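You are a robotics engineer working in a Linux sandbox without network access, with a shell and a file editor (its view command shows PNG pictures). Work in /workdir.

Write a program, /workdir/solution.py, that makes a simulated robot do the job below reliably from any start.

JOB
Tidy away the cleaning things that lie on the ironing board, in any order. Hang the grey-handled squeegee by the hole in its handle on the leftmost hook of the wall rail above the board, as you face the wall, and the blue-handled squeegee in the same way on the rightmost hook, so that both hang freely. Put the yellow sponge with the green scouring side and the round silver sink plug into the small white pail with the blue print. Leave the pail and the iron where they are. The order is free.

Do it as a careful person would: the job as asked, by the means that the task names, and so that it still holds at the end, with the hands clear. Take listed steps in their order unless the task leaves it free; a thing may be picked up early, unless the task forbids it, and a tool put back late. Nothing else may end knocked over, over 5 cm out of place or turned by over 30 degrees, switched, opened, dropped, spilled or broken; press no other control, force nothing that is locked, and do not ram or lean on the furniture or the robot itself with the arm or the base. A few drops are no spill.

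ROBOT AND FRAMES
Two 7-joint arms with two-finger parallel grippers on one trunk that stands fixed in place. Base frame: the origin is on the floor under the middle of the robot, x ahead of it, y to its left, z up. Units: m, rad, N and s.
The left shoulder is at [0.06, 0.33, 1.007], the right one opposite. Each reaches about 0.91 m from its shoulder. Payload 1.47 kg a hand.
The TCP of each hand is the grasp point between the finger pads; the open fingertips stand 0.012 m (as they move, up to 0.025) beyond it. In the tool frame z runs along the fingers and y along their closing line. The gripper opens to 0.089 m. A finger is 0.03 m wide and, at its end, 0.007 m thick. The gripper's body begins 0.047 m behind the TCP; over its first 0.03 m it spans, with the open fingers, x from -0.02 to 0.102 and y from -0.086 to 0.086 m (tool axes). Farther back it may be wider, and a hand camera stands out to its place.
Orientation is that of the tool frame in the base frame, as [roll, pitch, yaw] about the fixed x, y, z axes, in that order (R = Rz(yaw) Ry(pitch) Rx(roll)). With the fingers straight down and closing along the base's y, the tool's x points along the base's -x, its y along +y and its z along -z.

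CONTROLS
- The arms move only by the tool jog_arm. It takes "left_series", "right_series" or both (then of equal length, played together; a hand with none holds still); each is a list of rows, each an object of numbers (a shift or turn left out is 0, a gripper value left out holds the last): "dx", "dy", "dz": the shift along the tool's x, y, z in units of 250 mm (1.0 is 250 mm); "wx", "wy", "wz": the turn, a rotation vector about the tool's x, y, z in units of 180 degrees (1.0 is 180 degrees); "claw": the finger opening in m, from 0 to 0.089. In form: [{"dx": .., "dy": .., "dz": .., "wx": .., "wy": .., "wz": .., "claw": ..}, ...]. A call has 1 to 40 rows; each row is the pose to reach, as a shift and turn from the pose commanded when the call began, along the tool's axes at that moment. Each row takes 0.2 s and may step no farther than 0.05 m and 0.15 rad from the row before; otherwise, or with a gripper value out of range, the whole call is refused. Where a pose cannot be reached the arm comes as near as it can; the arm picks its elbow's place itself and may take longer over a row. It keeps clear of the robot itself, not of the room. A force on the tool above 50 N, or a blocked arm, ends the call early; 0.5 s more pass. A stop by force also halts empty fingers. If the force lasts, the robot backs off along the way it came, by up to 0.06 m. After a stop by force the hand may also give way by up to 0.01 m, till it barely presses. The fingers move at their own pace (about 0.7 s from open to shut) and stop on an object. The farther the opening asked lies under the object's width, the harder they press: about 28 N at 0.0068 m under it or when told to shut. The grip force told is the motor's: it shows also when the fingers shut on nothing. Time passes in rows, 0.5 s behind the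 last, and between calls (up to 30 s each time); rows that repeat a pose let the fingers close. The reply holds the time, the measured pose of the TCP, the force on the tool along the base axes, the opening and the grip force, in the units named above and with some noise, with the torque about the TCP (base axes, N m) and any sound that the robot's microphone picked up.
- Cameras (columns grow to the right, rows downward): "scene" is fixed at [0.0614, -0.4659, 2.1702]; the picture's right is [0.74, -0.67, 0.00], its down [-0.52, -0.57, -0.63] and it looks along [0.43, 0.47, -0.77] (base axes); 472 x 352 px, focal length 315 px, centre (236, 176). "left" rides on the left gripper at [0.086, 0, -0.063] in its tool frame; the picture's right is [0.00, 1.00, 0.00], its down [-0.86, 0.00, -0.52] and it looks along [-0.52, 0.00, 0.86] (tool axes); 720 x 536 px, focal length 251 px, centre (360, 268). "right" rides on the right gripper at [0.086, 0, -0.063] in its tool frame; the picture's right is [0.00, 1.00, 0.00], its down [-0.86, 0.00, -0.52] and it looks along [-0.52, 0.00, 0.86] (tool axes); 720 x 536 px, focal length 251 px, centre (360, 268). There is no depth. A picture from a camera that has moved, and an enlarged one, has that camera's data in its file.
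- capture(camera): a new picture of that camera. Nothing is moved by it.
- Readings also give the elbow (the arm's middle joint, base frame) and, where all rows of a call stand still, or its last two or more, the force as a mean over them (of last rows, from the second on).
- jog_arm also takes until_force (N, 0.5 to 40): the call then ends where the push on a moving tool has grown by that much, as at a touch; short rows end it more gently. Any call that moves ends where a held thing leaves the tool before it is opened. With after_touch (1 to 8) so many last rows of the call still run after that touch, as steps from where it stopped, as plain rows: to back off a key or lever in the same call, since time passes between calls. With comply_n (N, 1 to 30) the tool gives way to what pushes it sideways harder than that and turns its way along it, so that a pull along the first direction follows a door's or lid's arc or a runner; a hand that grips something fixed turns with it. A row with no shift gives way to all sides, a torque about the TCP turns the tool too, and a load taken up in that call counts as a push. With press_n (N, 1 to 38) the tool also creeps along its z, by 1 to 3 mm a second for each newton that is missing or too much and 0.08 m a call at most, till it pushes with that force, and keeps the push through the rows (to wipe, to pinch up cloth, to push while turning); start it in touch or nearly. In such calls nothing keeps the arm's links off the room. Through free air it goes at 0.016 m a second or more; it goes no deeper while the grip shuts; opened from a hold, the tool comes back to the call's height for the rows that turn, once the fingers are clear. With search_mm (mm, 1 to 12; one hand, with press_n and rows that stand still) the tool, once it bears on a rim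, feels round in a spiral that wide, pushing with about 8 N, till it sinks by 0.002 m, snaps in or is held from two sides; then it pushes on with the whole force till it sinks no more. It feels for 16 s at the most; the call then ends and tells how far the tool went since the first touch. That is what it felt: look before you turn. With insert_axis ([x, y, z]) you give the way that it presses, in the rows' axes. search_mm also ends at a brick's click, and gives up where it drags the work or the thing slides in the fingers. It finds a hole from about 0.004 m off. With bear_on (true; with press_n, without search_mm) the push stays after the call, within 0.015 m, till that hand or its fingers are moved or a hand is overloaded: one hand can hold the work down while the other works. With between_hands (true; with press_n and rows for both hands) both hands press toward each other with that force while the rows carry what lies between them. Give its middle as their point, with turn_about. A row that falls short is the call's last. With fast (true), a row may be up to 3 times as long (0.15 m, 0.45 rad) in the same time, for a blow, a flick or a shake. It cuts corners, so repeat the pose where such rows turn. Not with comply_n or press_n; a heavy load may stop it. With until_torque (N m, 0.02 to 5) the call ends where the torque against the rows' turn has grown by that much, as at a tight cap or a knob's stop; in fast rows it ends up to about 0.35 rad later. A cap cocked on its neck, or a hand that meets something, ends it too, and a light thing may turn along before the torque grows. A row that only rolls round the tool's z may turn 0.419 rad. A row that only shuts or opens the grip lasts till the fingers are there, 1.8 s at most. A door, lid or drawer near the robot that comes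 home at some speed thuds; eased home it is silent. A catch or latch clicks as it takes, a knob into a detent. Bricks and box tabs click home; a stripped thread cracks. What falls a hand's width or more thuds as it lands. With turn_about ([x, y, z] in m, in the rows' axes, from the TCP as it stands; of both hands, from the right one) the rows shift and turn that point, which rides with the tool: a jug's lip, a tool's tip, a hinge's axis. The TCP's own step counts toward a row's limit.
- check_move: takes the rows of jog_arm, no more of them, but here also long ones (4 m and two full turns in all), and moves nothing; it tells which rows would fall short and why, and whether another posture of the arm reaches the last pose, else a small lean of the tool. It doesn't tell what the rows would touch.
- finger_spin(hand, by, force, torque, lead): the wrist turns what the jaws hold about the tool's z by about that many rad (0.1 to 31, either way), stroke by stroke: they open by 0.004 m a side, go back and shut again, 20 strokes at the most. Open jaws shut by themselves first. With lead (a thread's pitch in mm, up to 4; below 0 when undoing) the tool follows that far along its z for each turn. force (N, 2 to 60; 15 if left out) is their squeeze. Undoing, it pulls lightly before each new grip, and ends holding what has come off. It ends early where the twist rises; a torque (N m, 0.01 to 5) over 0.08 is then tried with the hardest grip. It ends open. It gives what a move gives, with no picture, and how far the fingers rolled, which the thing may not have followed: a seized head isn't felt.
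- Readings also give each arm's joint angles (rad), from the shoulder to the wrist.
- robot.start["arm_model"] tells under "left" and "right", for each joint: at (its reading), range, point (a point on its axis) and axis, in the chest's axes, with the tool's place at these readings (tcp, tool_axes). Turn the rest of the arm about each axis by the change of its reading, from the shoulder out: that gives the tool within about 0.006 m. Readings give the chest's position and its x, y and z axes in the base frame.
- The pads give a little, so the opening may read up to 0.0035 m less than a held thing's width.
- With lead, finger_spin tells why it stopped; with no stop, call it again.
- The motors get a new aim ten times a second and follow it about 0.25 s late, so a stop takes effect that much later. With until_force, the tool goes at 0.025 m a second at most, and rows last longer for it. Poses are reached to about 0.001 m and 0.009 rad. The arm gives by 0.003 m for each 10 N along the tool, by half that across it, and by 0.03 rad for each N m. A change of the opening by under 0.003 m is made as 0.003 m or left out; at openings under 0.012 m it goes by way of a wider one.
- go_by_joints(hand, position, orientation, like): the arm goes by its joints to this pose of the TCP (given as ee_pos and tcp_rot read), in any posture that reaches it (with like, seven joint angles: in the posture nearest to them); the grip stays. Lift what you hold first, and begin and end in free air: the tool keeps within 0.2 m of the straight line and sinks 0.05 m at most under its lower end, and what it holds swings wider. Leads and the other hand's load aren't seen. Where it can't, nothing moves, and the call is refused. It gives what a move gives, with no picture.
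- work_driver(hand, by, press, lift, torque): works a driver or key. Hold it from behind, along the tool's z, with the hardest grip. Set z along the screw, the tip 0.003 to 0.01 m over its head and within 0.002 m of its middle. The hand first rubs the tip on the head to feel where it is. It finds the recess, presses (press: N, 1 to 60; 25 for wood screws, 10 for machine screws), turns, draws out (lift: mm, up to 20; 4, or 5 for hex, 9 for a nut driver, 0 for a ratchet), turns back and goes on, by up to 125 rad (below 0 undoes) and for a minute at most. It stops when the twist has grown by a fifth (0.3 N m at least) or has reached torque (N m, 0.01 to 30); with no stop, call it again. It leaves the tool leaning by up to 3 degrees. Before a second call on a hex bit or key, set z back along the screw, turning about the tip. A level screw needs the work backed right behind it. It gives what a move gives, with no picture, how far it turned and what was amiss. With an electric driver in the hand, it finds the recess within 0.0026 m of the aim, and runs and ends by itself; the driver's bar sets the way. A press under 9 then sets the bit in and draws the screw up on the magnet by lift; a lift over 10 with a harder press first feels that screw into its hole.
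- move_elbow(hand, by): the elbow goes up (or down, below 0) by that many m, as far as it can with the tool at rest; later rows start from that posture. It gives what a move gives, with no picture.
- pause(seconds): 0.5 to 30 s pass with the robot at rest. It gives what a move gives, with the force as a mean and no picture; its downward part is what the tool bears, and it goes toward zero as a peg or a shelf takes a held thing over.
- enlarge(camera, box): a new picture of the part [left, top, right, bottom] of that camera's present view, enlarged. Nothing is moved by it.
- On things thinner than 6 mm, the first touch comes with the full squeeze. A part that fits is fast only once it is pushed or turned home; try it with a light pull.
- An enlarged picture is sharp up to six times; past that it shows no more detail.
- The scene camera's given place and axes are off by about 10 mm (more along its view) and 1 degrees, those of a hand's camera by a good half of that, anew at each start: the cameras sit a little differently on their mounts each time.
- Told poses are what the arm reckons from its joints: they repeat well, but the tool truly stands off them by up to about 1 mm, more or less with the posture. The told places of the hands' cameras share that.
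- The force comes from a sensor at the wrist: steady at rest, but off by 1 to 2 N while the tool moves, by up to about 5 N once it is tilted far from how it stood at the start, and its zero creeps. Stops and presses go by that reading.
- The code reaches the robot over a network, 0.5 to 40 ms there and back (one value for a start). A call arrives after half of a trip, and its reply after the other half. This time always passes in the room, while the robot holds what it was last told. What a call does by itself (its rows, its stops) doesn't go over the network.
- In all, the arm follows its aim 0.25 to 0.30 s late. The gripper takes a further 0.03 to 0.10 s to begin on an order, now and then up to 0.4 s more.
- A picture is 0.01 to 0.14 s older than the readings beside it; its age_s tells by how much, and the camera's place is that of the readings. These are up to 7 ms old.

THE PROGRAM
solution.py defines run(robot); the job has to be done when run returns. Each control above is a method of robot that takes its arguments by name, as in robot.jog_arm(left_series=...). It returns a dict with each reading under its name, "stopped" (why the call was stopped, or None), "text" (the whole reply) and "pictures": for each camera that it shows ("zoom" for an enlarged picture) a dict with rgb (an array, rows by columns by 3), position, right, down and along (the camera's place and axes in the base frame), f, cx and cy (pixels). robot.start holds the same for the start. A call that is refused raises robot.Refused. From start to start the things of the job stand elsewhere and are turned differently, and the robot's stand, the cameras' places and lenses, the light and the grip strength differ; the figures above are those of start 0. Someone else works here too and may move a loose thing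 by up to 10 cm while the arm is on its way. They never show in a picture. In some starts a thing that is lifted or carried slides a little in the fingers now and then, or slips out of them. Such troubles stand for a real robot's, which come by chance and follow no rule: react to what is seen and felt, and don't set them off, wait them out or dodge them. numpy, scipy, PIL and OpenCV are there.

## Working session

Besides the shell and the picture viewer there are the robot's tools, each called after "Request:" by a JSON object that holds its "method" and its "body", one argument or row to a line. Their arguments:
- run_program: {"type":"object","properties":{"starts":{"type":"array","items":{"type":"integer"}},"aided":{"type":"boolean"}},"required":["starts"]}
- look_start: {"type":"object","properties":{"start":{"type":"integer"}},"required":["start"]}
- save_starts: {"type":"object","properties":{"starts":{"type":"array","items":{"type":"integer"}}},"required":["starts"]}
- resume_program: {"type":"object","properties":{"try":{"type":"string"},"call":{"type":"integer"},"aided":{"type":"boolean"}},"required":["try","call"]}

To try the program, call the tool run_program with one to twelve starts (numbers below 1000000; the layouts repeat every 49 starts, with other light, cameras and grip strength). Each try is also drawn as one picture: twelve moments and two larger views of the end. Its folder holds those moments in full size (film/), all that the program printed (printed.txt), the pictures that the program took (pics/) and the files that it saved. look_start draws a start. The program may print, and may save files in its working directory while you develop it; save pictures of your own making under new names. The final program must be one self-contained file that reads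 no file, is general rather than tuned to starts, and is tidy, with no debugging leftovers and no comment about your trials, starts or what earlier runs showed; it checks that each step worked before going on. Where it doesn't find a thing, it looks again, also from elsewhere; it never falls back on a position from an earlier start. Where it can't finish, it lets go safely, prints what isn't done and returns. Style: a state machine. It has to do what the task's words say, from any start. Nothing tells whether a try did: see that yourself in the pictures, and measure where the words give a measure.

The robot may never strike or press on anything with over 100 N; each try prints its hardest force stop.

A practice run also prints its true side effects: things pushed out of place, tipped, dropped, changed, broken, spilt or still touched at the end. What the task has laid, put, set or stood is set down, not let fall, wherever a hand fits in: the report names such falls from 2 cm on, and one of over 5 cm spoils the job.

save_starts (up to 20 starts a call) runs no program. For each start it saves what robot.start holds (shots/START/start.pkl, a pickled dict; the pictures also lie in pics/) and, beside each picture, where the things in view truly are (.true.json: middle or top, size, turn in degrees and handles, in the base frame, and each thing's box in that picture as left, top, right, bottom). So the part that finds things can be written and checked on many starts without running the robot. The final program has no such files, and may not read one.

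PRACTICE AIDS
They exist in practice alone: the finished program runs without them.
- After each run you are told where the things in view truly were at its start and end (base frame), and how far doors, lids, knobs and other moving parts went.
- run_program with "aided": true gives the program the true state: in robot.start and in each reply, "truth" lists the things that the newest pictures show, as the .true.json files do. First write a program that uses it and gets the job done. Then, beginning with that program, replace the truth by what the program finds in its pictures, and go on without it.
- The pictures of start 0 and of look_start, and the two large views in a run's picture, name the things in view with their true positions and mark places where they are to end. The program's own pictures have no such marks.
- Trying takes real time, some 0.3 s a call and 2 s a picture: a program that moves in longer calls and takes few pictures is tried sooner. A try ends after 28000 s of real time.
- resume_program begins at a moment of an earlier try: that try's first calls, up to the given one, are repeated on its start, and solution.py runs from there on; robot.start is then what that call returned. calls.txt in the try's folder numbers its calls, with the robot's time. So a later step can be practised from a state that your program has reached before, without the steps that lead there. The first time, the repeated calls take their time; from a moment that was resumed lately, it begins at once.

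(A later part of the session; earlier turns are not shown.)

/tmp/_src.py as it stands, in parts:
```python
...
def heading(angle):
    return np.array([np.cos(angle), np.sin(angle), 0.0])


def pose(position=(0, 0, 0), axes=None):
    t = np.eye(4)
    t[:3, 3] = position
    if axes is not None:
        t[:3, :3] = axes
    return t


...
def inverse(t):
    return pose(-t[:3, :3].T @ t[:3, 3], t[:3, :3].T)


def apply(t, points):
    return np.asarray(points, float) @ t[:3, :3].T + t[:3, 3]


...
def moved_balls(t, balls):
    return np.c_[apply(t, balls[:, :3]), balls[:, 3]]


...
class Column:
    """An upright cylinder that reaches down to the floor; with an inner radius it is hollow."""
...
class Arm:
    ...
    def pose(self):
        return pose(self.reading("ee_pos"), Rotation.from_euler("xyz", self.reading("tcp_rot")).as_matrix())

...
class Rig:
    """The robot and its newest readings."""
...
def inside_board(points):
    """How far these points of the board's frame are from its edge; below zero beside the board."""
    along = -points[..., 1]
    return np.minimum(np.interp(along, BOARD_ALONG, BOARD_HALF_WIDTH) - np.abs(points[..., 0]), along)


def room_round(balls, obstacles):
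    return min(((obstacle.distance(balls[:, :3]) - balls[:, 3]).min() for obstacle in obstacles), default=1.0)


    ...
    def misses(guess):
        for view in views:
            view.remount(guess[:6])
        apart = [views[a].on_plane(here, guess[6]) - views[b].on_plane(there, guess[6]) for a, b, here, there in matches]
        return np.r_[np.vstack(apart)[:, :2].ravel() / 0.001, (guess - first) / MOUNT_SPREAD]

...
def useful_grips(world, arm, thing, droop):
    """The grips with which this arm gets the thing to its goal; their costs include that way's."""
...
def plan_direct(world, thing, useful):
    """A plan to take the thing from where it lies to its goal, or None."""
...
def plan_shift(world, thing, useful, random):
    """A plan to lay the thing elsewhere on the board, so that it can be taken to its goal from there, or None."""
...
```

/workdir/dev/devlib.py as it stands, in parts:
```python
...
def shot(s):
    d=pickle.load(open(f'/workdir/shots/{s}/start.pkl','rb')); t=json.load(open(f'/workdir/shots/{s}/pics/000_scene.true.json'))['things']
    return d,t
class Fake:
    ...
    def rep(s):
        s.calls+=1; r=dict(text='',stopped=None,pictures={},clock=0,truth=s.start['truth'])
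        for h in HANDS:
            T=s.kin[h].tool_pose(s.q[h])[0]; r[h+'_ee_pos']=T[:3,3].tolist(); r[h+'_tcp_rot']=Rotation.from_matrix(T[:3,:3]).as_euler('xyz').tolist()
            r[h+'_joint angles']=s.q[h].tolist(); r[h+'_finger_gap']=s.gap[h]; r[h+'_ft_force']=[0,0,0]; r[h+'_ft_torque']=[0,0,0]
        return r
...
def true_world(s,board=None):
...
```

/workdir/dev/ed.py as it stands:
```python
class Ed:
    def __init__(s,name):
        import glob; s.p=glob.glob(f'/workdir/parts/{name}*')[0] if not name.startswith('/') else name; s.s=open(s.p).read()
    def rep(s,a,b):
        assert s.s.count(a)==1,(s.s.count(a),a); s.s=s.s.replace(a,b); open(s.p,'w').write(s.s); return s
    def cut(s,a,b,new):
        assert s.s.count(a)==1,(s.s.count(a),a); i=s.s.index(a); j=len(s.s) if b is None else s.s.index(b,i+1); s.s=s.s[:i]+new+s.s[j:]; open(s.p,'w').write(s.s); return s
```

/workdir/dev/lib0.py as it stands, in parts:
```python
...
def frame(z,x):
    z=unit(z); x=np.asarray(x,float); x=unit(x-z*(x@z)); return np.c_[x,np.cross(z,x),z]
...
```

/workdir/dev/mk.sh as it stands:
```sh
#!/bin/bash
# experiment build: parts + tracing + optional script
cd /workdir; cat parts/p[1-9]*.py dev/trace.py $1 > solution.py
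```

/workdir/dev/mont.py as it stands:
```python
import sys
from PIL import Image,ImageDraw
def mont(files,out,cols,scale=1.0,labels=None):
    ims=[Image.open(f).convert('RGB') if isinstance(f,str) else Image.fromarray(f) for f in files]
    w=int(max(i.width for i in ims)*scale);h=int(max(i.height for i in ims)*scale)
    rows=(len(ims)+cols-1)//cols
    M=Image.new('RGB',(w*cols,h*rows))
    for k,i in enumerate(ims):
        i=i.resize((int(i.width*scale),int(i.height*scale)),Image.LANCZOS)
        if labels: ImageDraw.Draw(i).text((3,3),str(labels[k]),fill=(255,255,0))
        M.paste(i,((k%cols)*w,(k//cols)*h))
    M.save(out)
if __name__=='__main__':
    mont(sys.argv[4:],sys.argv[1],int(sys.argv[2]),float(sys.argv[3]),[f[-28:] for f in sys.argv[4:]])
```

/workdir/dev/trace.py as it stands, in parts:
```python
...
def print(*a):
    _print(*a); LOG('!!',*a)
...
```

View /workdir/view/a.png

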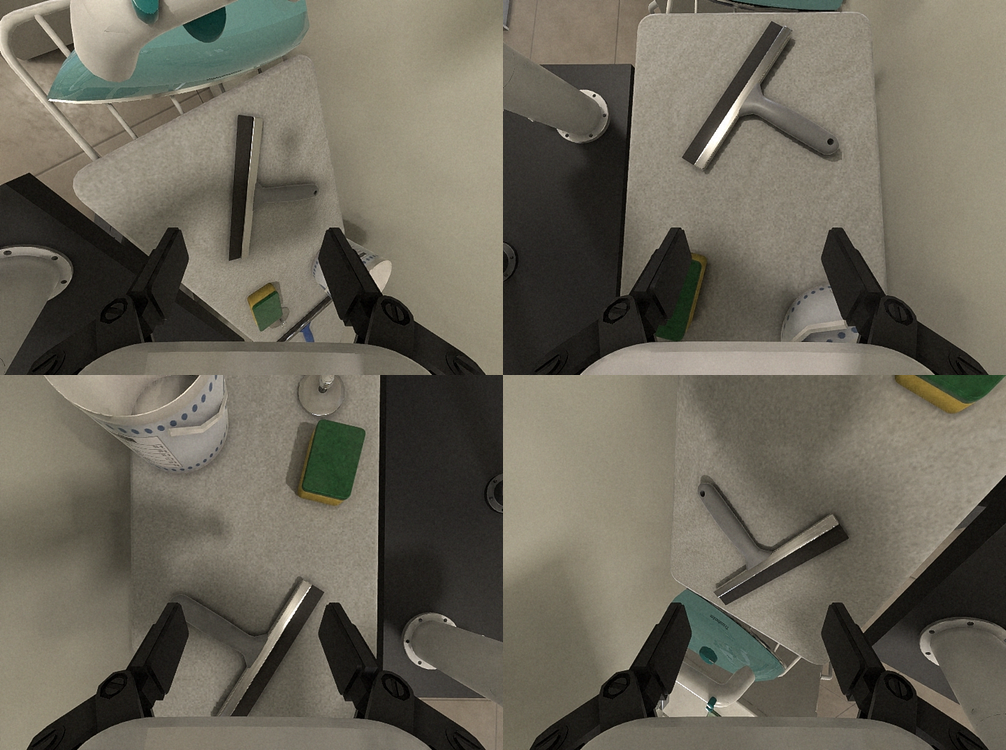

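```bash
cd /workdir && export OMP_NUM_THREADS=1 OPENBLAS_NUM_THREADS=1; python3 - <<'EOF'
import sys; sys.path.insert(0,'dev')
from ed import Ed
Ed('p7').rep("np.median(np.abs(misses(guess))) < 0.5","np.median(np.abs(misses(guess))) < 1")
EOF
cat > dev/t_move.py <<'EOF'
from devlib import *
rnd=np.random.default_rng(int(sys.argv[3]) if len(sys.argv)>3 else 1); k=int(sys.argv[2]); tot=collections.Counter()
for s in eval(sys.argv[1]):
    d,t=shot(s); rig=Rig(Fake(d,t)); w=true_world(s); th=w.things[k]; f0=th.frame
    for o in w.things:
        if o is not th: o.lying=False; o.done=True
    U={a:useful_grips(w,a,th,0.07) for a in rig.arms.values()}; n=0
    while n<6:
        f=pose(heading(rnd.uniform(0,7))*rnd.uniform(.05,.1))@f0; b=moved_balls(f,th.shape.balls)
        gap=room_round(b,[Column(w.pail.frame[:3,3],0.081,1.0)])
        if gap<0.01 or inside_board(apply(inverse(w.board),b[:,:3])).min()<0.0: continue
        n+=1; th.frame=f; p=plan_direct(w,th,U) or plan_shift(w,th,U,rig.random); tot['none' if p is None else 'direct' if p.place is None else 'shift']+=1
        if p is None: print(s,'gap %.3f'%gap,'pail in thing',apply(inverse(f),w.pail.frame[:3,3])[:2].round(2),'at',f[:2,3].round(2),flush=True)
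print(tot)
EOF
(timeout 550 python3 dev/t_move.py "range(0,49,2)" 1 > /tmp/m1.txt & timeout 550 python3 dev/t_move.py "range(0,49,2)" 0 > /tmp/m0.txt; wait); cat /tmp/m1.txt /tmp/m0.txt
```

```text
Counter({'direct': 150})
Counter({'direct': 150})
```

```bash
cd /workdir && export OMP_NUM_THREADS=1 OPENBLAS_NUM_THREADS=1; (timeout 570 python3 dev/t_move.py "[19,30,18,41,22,46,9,33,23,26,35,16]" 2 > /tmp/m1.txt & timeout 570 python3 dev/t_move.py "[19,30,18,41,22,46,9,33,23,26,35,16]" 3 > /tmp/m0.txt; wait); cat /tmp/m1.txt; echo; cat /tmp/m0.txt
```

```text
19 gap 0.200 pail in thing [-0.45  0.09] at [0.56 0.41]
19 gap 0.219 pail in thing [-0.47 -0.  ] at [0.47 0.39]
19 gap 0.092 pail in thing [-0.34  0.05] at [0.57 0.3 ]
19 gap 0.136 pail in thing [-0.39 -0.04] at [0.47 0.3 ]
19 gap 0.072 pail in thing [-0.32  0.02] at [0.55 0.27]
19 gap 0.234 pail in thing [-0.48 -0.02] at [0.45 0.4 ]
18 gap 0.129 pail in thing [ 0.17 -0.15] at [ 0.79 -0.18]
41 gap 0.056 pail in thing [-0.3  -0.14] at [0.9  0.02]
41 gap 0.058 pail in thing [-0.31 -0.14] at [0.91 0.02]
41 gap 0.011 pail in thing [-0.26 -0.11] at [ 0.86 -0.01]
Counter({'direct': 33, 'shift': 29, 'none': 10})

19 gap 0.088 pail in thing [-0.34  0.06] at [ 0.65 -0.37]
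19 gap 0.086 pail in thing [-0.33  0.17] at [ 0.55 -0.37]
19 gap 0.117 pail in thing [-0.37  0.09] at [ 0.63 -0.4 ]
19 gap 0.107 pail in thing [-0.36  0.1 ] at [ 0.62 -0.39]
19 gap 0.019 pail in thing [-0.27  0.04] at [ 0.67 -0.3 ]
19 gap 0.134 pail in thing [-0.38  0.16] at [ 0.56 -0.42]
Counter({'shift': 35, 'direct': 31, 'none': 6})
```

```bash
cd /workdir && grep "held thing left" runs/0[23]*/printed.txt | cut -c6-110 ; grep "has slipped" runs/0[23]*/printed.txt | grep -v "035.*sponge" | cut -c6-80; python3 - <<'EOF'
import sys; sys.path.insert(0,'dev')
from ed import Ed
Ed('p5').rep("(-35, -18, 0, 18, 35, 52)","(-35, -18, 0, 18, 35, 52, 64)")
EOF
bash dev/mk.sh && python3 -c "import solution"
```

```text
023_start6/printed.txt:survey: the right arm was stopped on its way: stopped (right hand): the held thing
031_start107/printed.txt:grasp: the right hand did not get there: stopped in row 3 (right hand): the held
031_start131/printed.txt:grasp: the left hand did not get there: stopped in row 4 (left hand): the held t
031_start131/printed.txt:grasp: the right hand did not get there: stopped in row 5 (right hand): the held
031_start132/printed.txt:go_to_place: the right hand did not get there: stopped in row 5 (right hand): th
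031_start141/printed.txt:grasp: the right hand did not get there: stopped in row 3 (right hand): the held
034_start236/printed.txt:grasp: the right hand did not get there: stopped in row 4 (right hand): the held
035_start217/printed.txt:grasp: the left hand did not get there: stopped in row 3 (left hand): the held t
035_start217/printed.txt:grasp: the left hand did not get there: stopped in row 5 (left hand): the held t
035_start217/printed.txt:grasp: the right hand did not get there: stopped in row 2 (right hand): the held
035_start217/printed.txt:grasp: the right hand did not get there: stopped in row 3 (right hand): the held
035_start238/printed.txt:grasp: the right hand did not get there: stopped in row 5 (right hand): the held
035_start238/printed.txt:sight_hook: the right hand did not get there: stopped in row 3 (right hand): the
030_start18/printed.txt:the sponge has slipped from the hand
031_start107/printed.txt:the sponge has slipped from the hand
031_start107/printed.txt:the grey squeegee has slipped from the hand
031_start131/printed.txt:the sink plug has slipped from the hand
031_start131/printed.txt:the sink plug has slipped from the hand
031_start131/printed.txt:the grey squeegee has slipped from the hand
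031_start132/printed.txt:the blue squeegee has slipped from the hand
031_start141/printed.txt:the sink plug has slipped from the hand
031_start141/printed.txt:the sponge has slipped from the hand
034_start236/printed.txt:the blue squeegee has slipped from the hand
035_start217/printed.txt:the grey squeegee has slipped from the hand
035_start217/printed.txt:the grey squeegee has slipped from the hand
035_start217/printed.txt:the blue squeegee has slipped from the hand
035_start217/printed.txt:the blue squeegee has slipped from the hand
035_start238/printed.txt:the blue squeegee has slipped from the hand
035_start238/printed.txt:the blue squeegee has slipped from the hand
```

Request:
{"method": "run_program", "body": {
  "starts": [198,200,201,206,207,208,211,213,216,215]
}}

```text
start 198: the program ran to its end; ended at 605 s after 438 calls; force stops 0; side effects: none; picture: runs/037_start198/film.png
truly, at the start (base frame, m): plug middle [0.352, -0.142, 0.893], turned 178.0 degrees; yogurt pail middle [0.551, 0.0, 0.937], turned -90.0 degrees; squeegee middle [0.536, 0.283, 0.892], turned -167.0 degrees; left laundry hook rail hook top [0.64, 0.15, 1.555], turned -90.0 degrees; squeegee middle [0.56, -0.235, 0.892], turned 173.0 degrees; right laundry hook rail hook top [0.64, -0.35, 1.555], turned -90.0 degrees; sponge middle [0.392, 0.032, 0.895], turned 111.0 degrees; wool wash bottle middle [0.456, 0.607, 1.465], turned -117.0 degrees; iron heat dial middle [0.496, 0.529, 0.939], turned to 0.0 degrees (shut 0.0, open 270.0); wool wash bottle middle [0.552, 0.606, 1.465], turned -98.0 degrees; iron middle [0.481, 0.529, 0.936], turned 0.0 degrees
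truly, at the end (base frame, m): yogurt pail middle [0.551, 0.0, 0.937], turned -90.0 degrees; squeegee middle [0.635, 0.15, 1.472], turned 89.0 degrees; left laundry hook rail hook top [0.64, 0.15, 1.555], turned -90.0 degrees; squeegee middle [0.635, -0.35, 1.472], turned 90.0 degrees; right laundry hook rail hook top [0.64, -0.35, 1.555], turned -90.0 degrees; sponge middle [0.543, -0.007, 0.915], turned 111.0 degrees; wool wash bottle middle [0.456, 0.607, 1.465], turned -117.0 degrees; cedar balls box middle [0.447, 0.718, 1.43], turned -93.0 degrees; cedar balls box middle [0.527, 0.719, 1.43], turned -89.0 degrees
truly, parts that move: iron heat dial turns from 0 (shut) to 270 (open) degrees: 0 at the start, 0 to 0 on the way, 0 at the end; pail handle turns from 0 (shut) to 200 (open) degrees: -0 at the start, -0 to -0 on the way, -0 at the end
all is tidied away

start 200: the program ran to its end; ended at 713 s after 508 calls; force stops 0; side effects: none; picture: runs/037_start200/film.png
truly, at the start (base frame, m): plug middle [0.304, -0.252, 0.893], turned 18.0 degrees; yogurt pail middle [0.53, -0.054, 0.937], turned -90.0 degrees; squeegee middle [0.451, 0.224, 0.892], turned -133.0 degrees; left laundry hook rail hook top [0.69, 0.2, 1.555], turned -90.0 degrees; squeegee middle [0.523, -0.289, 0.892], turned 22.0 degrees; right laundry hook rail hook top [0.69, -0.3, 1.555], turned -90.0 degrees; sponge middle [0.37, -0.042, 0.895], turned 51.0 degrees; iron heat dial middle [0.475, 0.475, 0.939], turned to 0.0 degrees (shut 0.0, open 270.0); iron middle [0.46, 0.475, 0.936], turned 0.0 degrees; pail handle middle [0.483, -0.054, 0.949], turned to -0.0 degrees (shut 0.0, open 200.0); wool wash bottle middle [0.506, 0.657, 1.465],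 turned -117.0 degrees
truly, at the end (base frame, m): yogurt pail middle [0.53, -0.054, 0.937], turned -90.0 degrees; squeegee middle [0.685, 0.2, 1.472], turned 89.0 degrees; left laundry hook rail hook top [0.69, 0.2, 1.555], turned -90.0 degrees; squeegee middle [0.685, -0.3, 1.472], turned 90.0 degrees; right laundry hook rail hook top [0.69, -0.3, 1.555], turned -90.0 degrees; sponge middle [0.525, -0.056, 0.918], turned 30.0 degrees; wool wash bottle middle [0.506, 0.657, 1.465], turned -117.0 degrees
truly, parts that move: iron heat dial turns from 0 (shut) to 270 (open) degrees: 0 at the start, 0 to 0 on the way, 0 at the end; pail handle turns from 0 (shut) to 200 (open) degrees: -0 at the start, -0 to -0 on the way, -0 at the end
align: the sink plug is not where it was
all is tidied away

start 201: the program ran to its end; ended at 620 s after 457 calls; force stops 0; side effects: none; picture: runs/037_start201/film.png
truly, at the start (base frame, m): plug middle [0.264, -0.082, 0.893], turned 52.0 degrees; yogurt pail middle [0.434, -0.05, 0.937], turned -90.0 degrees; squeegee middle [0.367, 0.257, 0.892], turned -1.0 degrees; left laundry hook rail hook top [0.69, 0.1, 1.555], turned -90.0 degrees; squeegee middle [0.364, -0.28, 0.892], turned -90.0 degrees; right laundry hook rail hook top [0.69, -0.4, 1.555], turned -90.0 degrees; sponge middle [0.244, 0.03, 0.895], turned 0.0 degrees; iron heat dial middle [0.379, 0.479, 0.939], turned to 0.0 degrees (shut 0.0, open 270.0); wool wash bottle middle [0.506, 0.557, 1.465], turned -117.0 degrees; iron middle [0.364, 0.479, 0.936], turned 0.0 degrees; pail handle middle [0.387, -0.05, 0.949], turned to -0.0 degrees (shut 0.0, open 200.0); wool wash bottle middle [0.602, 0.556, 1.465], turned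 -98.0 degrees; cedar balls box middle [0.497, 0.668, 1.43], turned -93.0 degrees
truly, at the end (base frame, m): yogurt pail middle [0.434, -0.05, 0.937], turned -90.0 degrees; squeegee middle [0.685, 0.1, 1.472], turned 89.0 degrees; left laundry hook rail hook top [0.69, 0.1, 1.555], turned -90.0 degrees; squeegee middle [0.685, -0.4, 1.472], turned 89.0 degrees; right laundry hook rail hook top [0.69, -0.4, 1.555], turned -90.0 degrees; sponge middle [0.426, -0.046, 0.917], turned -30.0 degrees; iron heat dial middle [0.379, 0.479, 0.939], turned to 0.0 degrees (shut 0.0, open 270.0); cedar balls box middle [0.497, 0.668, 1.43], turned -93.0 degrees; wool wash bottle middle [0.506, 0.557, 1.465], turned -117.0 degrees; iron middle [0.364, 0.479, 0.936], turned 0.0 degrees
truly, parts that move: iron heat dial turns from 0 (shut) to 270 (open) degrees: 0 at the start, 0 to 0 on the way, 0 at the end; pail handle turns from 0 (shut) to 200 (open) degrees: -0 at the start, -0 to -0 on the way, -0 at the end
all is tidied away

start 206: the program ran to its end; ended at 1005 s after 706 calls; force stops 0; side effects: none; picture: runs/037_start206/film.png
truly, at the start (base frame, m): plug middle [0.337, -0.046, 0.893], turned 65.0 degrees; yogurt pail middle [0.48, 0.016, 0.937], turned -90.0 degrees; squeegee middle [0.397, 0.324, 0.892], turned -155.0 degrees; left laundry hook rail hook top [0.64, 0.2, 1.555], turned -90.0 degrees; squeegee middle [0.377, -0.228, 0.892], turned -168.0 degrees; right laundry hook rail hook top [0.64, -0.3, 1.555], turned -90.0 degrees; sponge middle [0.316, 0.058, 0.895], turned 6.0 degrees; iron heat dial middle [0.425, 0.545, 0.939], turned to 0.0 degrees (shut 0.0, open 270.0); wool wash bottle middle [0.456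, 0.657, 1.465], turned -117.0 degrees; iron middle [0.41, 0.545, 0.936], turned 0.0 degrees; pail handle middle [0.433, 0.016, 0.949], turned to -0.0 degrees (shut 0.0, open 200.0); wool wash bottle middle [0.552, 0.656, 1.465], turned -98.0 degrees
truly, at the end (base frame, m): yogurt pail middle [0.48, 0.016, 0.937], turned -90.0 degrees; squeegee middle [0.635, 0.2, 1.472], turned 89.0 degrees; left laundry hook rail hook top [0.64, 0.2, 1.555], turned -90.0 degrees; squeegee middle [0.635, -0.3, 1.472], turned 89.0 degrees; right laundry hook rail hook top [0.64, -0.3, 1.555], turned -90.0 degrees; sponge middle [0.468, 0.02, 0.914], turned -82.0 degrees; wool wash bottle middle [0.456, 0.657, 1.465], turned -117.0 degrees; cedar balls box middle [0.447, 0.768, 1.43], turned -93.0 degrees
truly, parts that move: iron heat dial turns from 0 (shut) to 270 (open) degrees: 0 at the start, 0 to 0 on the way, 0 at the end; pail handle turns from 0 (shut) to 200 (open) degrees: -0 at the start, -0 to -0 on the way, -0 at the end
grasp: the left hand did not get there: stopped in row 5 (left hand): the held thing left the tool; the commanded pose is now the measured one
the grey squeegee has slipped from the hand
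grasp: the right hand did not get there: stopped in row 5 (right hand): the held thing left the tool; the commanded pose is now the measured one
the blue squeegee has slipped from the hand
grasp: the left hand did not get there: stopped in row 3 (left hand): the held thing left the tool; the commanded pose is now the measured one
the grey squeegee has slipped from the hand
thread: the hole has missed the hook
all is tidied away

start 207: the program ran to its end; ended at 689 s after 468 calls; force stops 0; side effects: none; picture: runs/037_start207/film.png
truly, at the start (base frame, m): plug middle [0.197, -0.285, 0.893], turned 83.0 degrees; yogurt pail middle [0.403, -0.023, 0.937], turned -172.0 degrees; squeegee middle [0.332, 0.234, 0.892], turned -136.0 degrees; left laundry hook rail hook top [0.69, 0.1, 1.555], turned -90.0 degrees; squeegee middle [0.415, -0.264, 0.892], turned 3.0 degrees; right laundry hook rail hook top [0.69, -0.4, 1.555], turned -90.0 degrees; sponge middle [0.23, -0.03, 0.895], turned 165.0 degrees; iron heat dial middle [0.362, 0.479, 0.939], turned to 0.0 degrees (shut 0.0, open 270.0); wool wash bottle middle [0.506, 0.557, 1.465], turned -117.0 degrees; iron middle [0.347, 0.479, 0.936], turned 0.0 degrees; wool wash bottle middle [0.602, 0.556, 1.465], turned -98.0 degrees; pail handle middle [0.397, 0.024, 0.949], turned to -0.0 degrees (shut 0.0, open 200.0); cedar balls box middle [0.497, 0.668, 1.43], turned -93.0 degrees
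truly, at the end (base frame, m): yogurt pail middle [0.403, -0.023, 0.937], turned -172.0 degrees; squeegee middle [0.685, 0.1, 1.472], turned 88.0 degrees; left laundry hook rail hook top [0.69, 0.1, 1.555], turned -90.0 degrees; squeegee middle [0.685, -0.4, 1.472], turned 90.0 degrees; right laundry hook rail hook top [0.69, -0.4, 1.555], turned -90.0 degrees; sponge middle [0.407, -0.035, 0.914], turned -122.0 degrees; cedar balls box middle [0.497, 0.668, 1.43], turned -93.0 degrees; wool wash bottle middle [0.506, 0.557, 1.465], turned -117.0 degrees; iron middle [0.347, 0.479, 0.936], turned 0.0 degrees
truly, parts that move: iron heat dial turns from 0 (shut) to 270 (open) degrees: 0 at the start, 0 to 0 on the way, 0 at the end; pail handle turns from 0 (shut) to 200 (open) degrees: -0 at the start, -0 to -0 on the way, -0 at the end
the way to the sink plug is planned anew
all is tidied away

start 208: the program ran to its end; ended at 576 s after 422 calls; force stops 0; side effects: none; picture: runs/037_start208/film.png
truly, at the start (base frame, m): plug middle [0.203, -0.026, 0.893], turned -95.0 degrees; yogurt pail middle [0.451, 0.099, 0.937], turned 166.0 degrees; squeegee middle [0.321, 0.364, 0.892], turned 19.0 degrees; left laundry hook rail hook top [0.64, 0.25, 1.555], turned -90.0 degrees; squeegee middle [0.392, -0.173, 0.892], turned -73.0 degrees; right laundry hook rail hook top [0.64, -0.25, 1.555], turned -90.0 degrees; sponge middle [0.268, 0.09, 0.895], turned -22.0 degrees; pail handle middle [0.462, 0.145, 0.949], turned to -0.0 degrees (shut 0.0, open 200.0); iron heat dial middle [0.365, 0.629, 0.939], turned to 0.0 degrees (shut 0.0, open 270.0)
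truly, at the end (base frame, m): yogurt pail middle [0.451, 0.099, 0.937], turned 166.0 degrees; squeegee middle [0.635, 0.25, 1.472], turned 90.0 degrees; left laundry hook rail hook top [0.64, 0.25, 1.555], turned -90.0 degrees; squeegee middle [0.635, -0.25, 1.472], turned 89.0 degrees; right laundry hook rail hook top [0.64, -0.25, 1.555], turned -90.0 degrees; sponge middle [0.45, 0.104, 0.92], turned -89.0 degrees; iron heat dial middle [0.365, 0.629, 0.939], turned to 0.0 degrees (shut 0.0, open 270.0); wool wash bottle middle [0.456, 0.707, 1.465], turned -117.0 degrees; iron middle [0.35, 0.629, 0.936], turned 0.0 degrees; cedar balls box middle [0.447, 0.818, 1.43], turned -93.0 degrees
truly, parts that move: pail handle turns from 0 (shut) to 200 (open) degrees: -0 at the start, -0 to -0 on the way, -0 at the end; iron heat dial turns from 0 (shut) to 270 (open) degrees: 0 at the start, 0 to 0 on the way, 0 at the end
all is tidied away

start 211: the program ran to its end; ended at 695 s after 495 calls; force stops 0; side effects: none; picture: runs/037_start211/film.png
truly, at the start (base frame, m): plug middle [0.324, -0.05, 0.893], turned -166.0 degrees; yogurt pail middle [0.48, -0.029, 0.937], turned -90.0 degrees; squeegee middle [0.467, 0.251, 0.892], turned -32.0 degrees; left laundry hook rail hook top [0.64, 0.25, 1.555], turned -90.0 degrees; squeegee middle [0.423, -0.275, 0.892], turned -91.0 degrees; right laundry hook rail hook top [0.64, -0.25, 1.555], turned -90.0 degrees; sponge middle [0.29, 0.051, 0.895], turned 0.0 degrees; iron heat dial middle [0.425, 0.5, 0.939], turned to 0.0 degrees (shut 0.0, open 270.0); iron middle [0.41, 0.5, 0.936], turned 0.0 degrees; pail handle middle [0.433, -0.029, 0.949], turned to -0.0 degrees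 (shut 0.0, open 200.0)
truly, at the end (base frame, m): plug middle [0.506, -0.015, 0.897], turned 164.0 degrees; yogurt pail middle [0.48, -0.029, 0.937], turned -90.0 degrees; squeegee middle [0.635, 0.25, 1.472], turned 89.0 degrees; left laundry hook rail hook top [0.64, 0.25, 1.555], turned -90.0 degrees; squeegee middle [0.635, -0.25, 1.472], turned 89.0 degrees; right laundry hook rail hook top [0.64, -0.25, 1.555], turned -90.0 degrees; sponge middle [0.474, -0.02, 0.915], turned -96.0 degrees
truly, parts that move: iron heat dial turns from 0 (shut) to 270 (open) degrees: 0 at the start, 0 to 0 on the way, 0 at the end; pail handle turns from 0 (shut) to 200 (open) degrees: -0 at the start, -0 to -0 on the way, -0 at the end
the way to the grey squeegee is planned anew
all is tidied away

start 213: the program ran to its end; ended at 804 s after 578 calls; force stops 0; side effects: none; picture: runs/037_start213/film.png
truly, at the start (base frame, m): plug middle [0.305, -0.061, 0.893], turned 39.0 degrees; yogurt pail middle [0.506, 0.025, 0.937], turned 88.0 degrees; squeegee middle [0.5, 0.266, 0.892], turned 8.0 degrees; left laundry hook rail hook top [0.69, 0.1, 1.555], turned -90.0 degrees; squeegee middle [0.46, -0.199, 0.892], turned -90.0 degrees; right laundry hook rail hook top [0.69, -0.4, 1.555], turned -90.0 degrees; sponge middle [0.331, 0.076, 0.895], turned 152.0 degrees; wool wash bottle middle [0.506, 0.557, 1.465], turned -117.0 degrees; iron heat dial middle [0.475, 0.56, 0.939], turned to 0.0 degrees (shut 0.0, open 270.0); wool wash bottle middle [0.602, 0.556, 1.465], turned -98.0 degrees; cedar balls box middle [0.497, 0.668, 1.43], turned -93.0 degrees; iron middle [0.46, 0.56, 0.936], turned 0.0 degrees
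truly, at the end (base frame, m): yogurt pail middle [0.506, 0.025, 0.937], turned 88.0 degrees; squeegee middle [0.685, 0.1, 1.472], turned 89.0 degrees; left laundry hook rail hook top [0.69, 0.1, 1.555], turned -90.0 degrees; squeegee middle [0.685, -0.4, 1.472], turned 89.0 degrees; right laundry hook rail hook top [0.69, -0.4, 1.555], turned -90.0 degrees; cedar balls box middle [0.497, 0.668, 1.43], turned -93.0 degrees; wool wash bottle middle [0.506, 0.557, 1.465], turned -117.0 degrees
truly, parts that move: iron heat dial turns from 0 (shut) to 270 (open) degrees: 0 at the start, 0 to 0 on the way, 0 at the end; pail handle turns from 0 (shut) to 200 (open) degrees: -0 at the start, -0 to -0 on the way, -0 at the end
the way to the sink plug is planned anew
grasp: the right hand did not get there: stopped in row 5 (right hand): the held thing left the tool; the commanded pose is now the measured one
the sink plug has slipped from the hand
all is tidied away

start 216: the program ran to its end; ended at 638 s after 484 calls; force stops 0; side effects: none; picture: runs/037_start216/film.png
truly, at the start (base frame, m): plug middle [0.386, -0.1, 0.893], turned -93.0 degrees; yogurt pail middle [0.606, -0.05, 0.937], turned -90.0 degrees; squeegee middle [0.537, 0.246, 0.892], turned -55.0 degrees; left laundry hook rail hook top [0.69, 0.1, 1.555], turned -90.0 degrees; squeegee middle [0.572, -0.337, 0.892], turned 37.0 degrees; right laundry hook rail hook top [0.69, -0.4, 1.555], turned -90.0 degrees; sponge middle [0.416, 0.03, 0.895], turned 0.0 degrees; wool wash bottle middle [0.506, 0.557, 1.465], turned -117.0 degrees; iron heat dial middle [0.551, 0.479, 0.939], turned to 0.0 degrees (shut 0.0, open 270.0); wool wash bottle middle [0.602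, 0.556, 1.465], turned -98.0 degrees; cedar balls box middle [0.497, 0.668, 1.43], turned -93.0 degrees; iron middle [0.536, 0.479, 0.936], turned 0.0 degrees
truly, at the end (base frame, m): yogurt pail middle [0.606, -0.05, 0.937], turned -90.0 degrees; squeegee middle [0.685, 0.1, 1.472], turned 88.0 degrees; left laundry hook rail hook top [0.69, 0.1, 1.555], turned -90.0 degrees; squeegee middle [0.685, -0.4, 1.472], turned 90.0 degrees; right laundry hook rail hook top [0.69, -0.4, 1.555], turned -90.0 degrees; sponge middle [0.608, -0.048, 0.92], turned -119.0 degrees; cedar balls box middle [0.497, 0.668, 1.43], turned -93.0 degrees; wool wash bottle middle [0.506, 0.557, 1.465], turned -117.0 degrees
truly, parts that move: iron heat dial turns from 0 (shut) to 270 (open) degrees: 0 at the start, 0 to 0 on the way, 0 at the end; pail handle turns from 0 (shut) to 200 (open) degrees: -0 at the start, -0 to -0 on the way, -0 at the end
all is tidied away

start 215: the program ran to its end; ended at 651 s after 446 calls; force stops 0; side effects: none; picture: runs/037_start215/film.png
truly, at the start (base frame, m): plug middle [0.457, -0.076, 0.893], turned 168.0 degrees; yogurt pail middle [0.68, -0.03, 0.937], turned -90.0 degrees; squeegee middle [0.546, 0.261, 0.892], turned -154.0 degrees; left laundry hook rail hook top [0.84, 0.25, 1.555], turned -90.0 degrees; squeegee middle [0.581, -0.262, 0.892], turned 6.0 degrees; right laundry hook rail hook top [0.84, -0.25, 1.555], turned -90.0 degrees; sponge middle [0.49, 0.05, 0.895], turned 0.0 degrees; iron heat dial middle [0.625, 0.499, 0.939], turned to 0.0 degrees (shut 0.0, open 270.0)
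truly, at the end (base frame, m): yogurt pail middle [0.68, -0.03, 0.937], turned -90.0 degrees; squeegee middle [0.835, 0.25, 1.472], turned 89.0 degrees; left laundry hook rail hook top [0.84, 0.25, 1.555], turned -90.0 degrees; squeegee middle [0.835, -0.25, 1.472], turned 89.0 degrees; right laundry hook rail hook top [0.84, -0.25, 1.555], turned -90.0 degrees; sponge middle [0.683, -0.033, 0.92], turned -148.0 degrees
truly, parts that move: iron heat dial turns from 0 (shut) to 270 (open) degrees: 0 at the start, 0 to 0 on the way, 0 at the end; pail handle turns from 0 (shut) to 200 (open) degrees: -0 at the start, -0 to -0 on the way, -0 at the end
all is tidied away
```

```bash
cd /workdir && ls parts dev runs | tail -80 && wc -l parts/* && cat dev/mk.sh dev/trace.py
```

```text
007_start22
008_start39
009_start39
010_start39
011_start39
012_start39
013_start39
014_start39
015_start39
016_start39
017_start39
018_start39
019_start39
020_start18
020_start19
020_start23
020_start30
020_start41
020_start8
021_start39
021_start6
022_start39
023_start18
023_start30
023_start39
023_start6
024_start6
025_start6
026_start18
026_start30
026_start39
026_start6
027_start19
027_start30
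027_start6
028_start18
028_start6
029_start6
030_start18
030_start19
030_start30
030_start6
031_start107
031_start120
031_start121
031_start124
031_start131
031_start132
031_start139
031_start141
031_start143
031_start144
032_start132
033_start132
034_start212
034_start230
034_start236
034_start237
035_start197
035_start199
035_start203
035_start209
035_start210
035_start217
035_start221
035_start231
035_start238
035_start243
036_start199
036_start243
037_start198
037_start200
037_start201
037_start206
037_start207
037_start208
037_start211
037_start213
037_start215
037_start216
  136 parts/p1_geometry.py
  160 parts/p2_arm.py
  117 parts/p3_camera.py
  124 parts/p4_outlines.py
  104 parts/p5_shapes.py
  323 parts/p6_motion.py
  227 parts/p7_world.py
  153 parts/p8_plans.py
  535 parts/p9_job.py
 1879 total
#!/bin/bash
# experiment build: parts + tracing + optional script
cd /workdir; cat parts/p[1-9]*.py dev/trace.py $1 > solution.py


# ---- development only
import pickle
np.set_printoptions(precision=4,suppress=True,linewidth=200)
class TR:
    tag='start'; n=0; rig=None
    def save(name,x): pickle.dump(x,open(name+'.pkl','wb'))
    def state(job,st):
        TR.tag=st.__name__; TR.job=job
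        p=job.plan
        extra=(p.thing.name,p.arm.hand,'lean %.0f'%np.degrees(np.arctan2(p.grip.pose[2,0],abs(p.grip.pose[2,2]))),'cost %.1f'%p.cost,'shift' if p.place is not None else '') if TR.tag=='approach' else ()
        LOG('>',TR.tag,'t=%.0f'%job.rig.readings['clock'],'call',TR.calls,*extra)
    def found(th,q,frame,n):
        LOG('    found',th.name,'q%.2f'%q,frame[:2,3].round(4),'%.0f'%np.degrees(bearing(frame)),'searched' if n>1 else '')
    calls=0
    def jogged(arm,pred,plan,n):
        d=posture_distance(arm.q,pred); LOG('    jog',n,'pred %.2f plan %.2f'%(d,posture_distance(arm.q,plan)),*((pred.round(2),arm.q.round(2)) if d>0.2 else ()))
def LOG(*a):
    with open('log.txt','a') as f: _print(*a,file=f)
_print=print
def print(*a):
    _print(*a); LOG('!!',*a)
_note=Rig.note
def _noted(self,reply):
    TR.calls+=1
    if reply.get('stopped'): LOG('   stopped:',reply['stopped'])
    if 'heard' in reply.get('text','') or 'sound' in reply.get('text',''): LOG('   text:',[l for l in reply['text'].split('\n') if 'heard' in l or 'sound' in l])
    return _note(self,reply)
Rig.note=_noted
def note(*a): LOG('  #',*a)
_view=Arm.view
def _traced(self,picture):
    v=_view(self,picture); TR.n+=1
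    TR.save(f'v{TR.n:03d}_{TR.tag}_{self.hand}',dict(rgb=cv2.imencode('.png',v.rgb)[1],told=v.told,f=v.f,centre=v.centre,mount=self.mount,cast=self.cast,tool=self.pose,gap=self.gap,
        other=self.other.body() if hasattr(self.rig,'arms') else NO_LOAD,truth=self.rig.readings.get('truth'),held=getattr(getattr(TR,'job',None),'held',None)))
    LOG('    view',TR.n)
    return v
Arm.view=_traced

_call=Arm.call
def _called(self,control,**a):
    if 'like' not in a: return _call(self,control,**a)
    q0=self.q; t0=self.rig.readings['clock']; like=np.array(a['like']); rec=dict(hand=self.hand,q0=q0,like=like,other=self.other.q,gap=self.gap)
    try: r=_call(self,control,**a); rec.update(q=self.q,dt=self.rig.readings['clock']-t0,stopped=r)
    except Trouble as t:
        rec.update(refused=str(t)); LOG('   JOINT refused',q0,like); raise
    finally:
        with open('joints.pkl','ab') as f: pickle.dump(rec,f)
    if posture_distance(self.q,like)>0.35 and not r: LOG('   JOINT off %.2f'%posture_distance(self.q,like),'dt %.1f'%rec['dt'],q0,like,self.q)
    return r
Arm.call=_called
```

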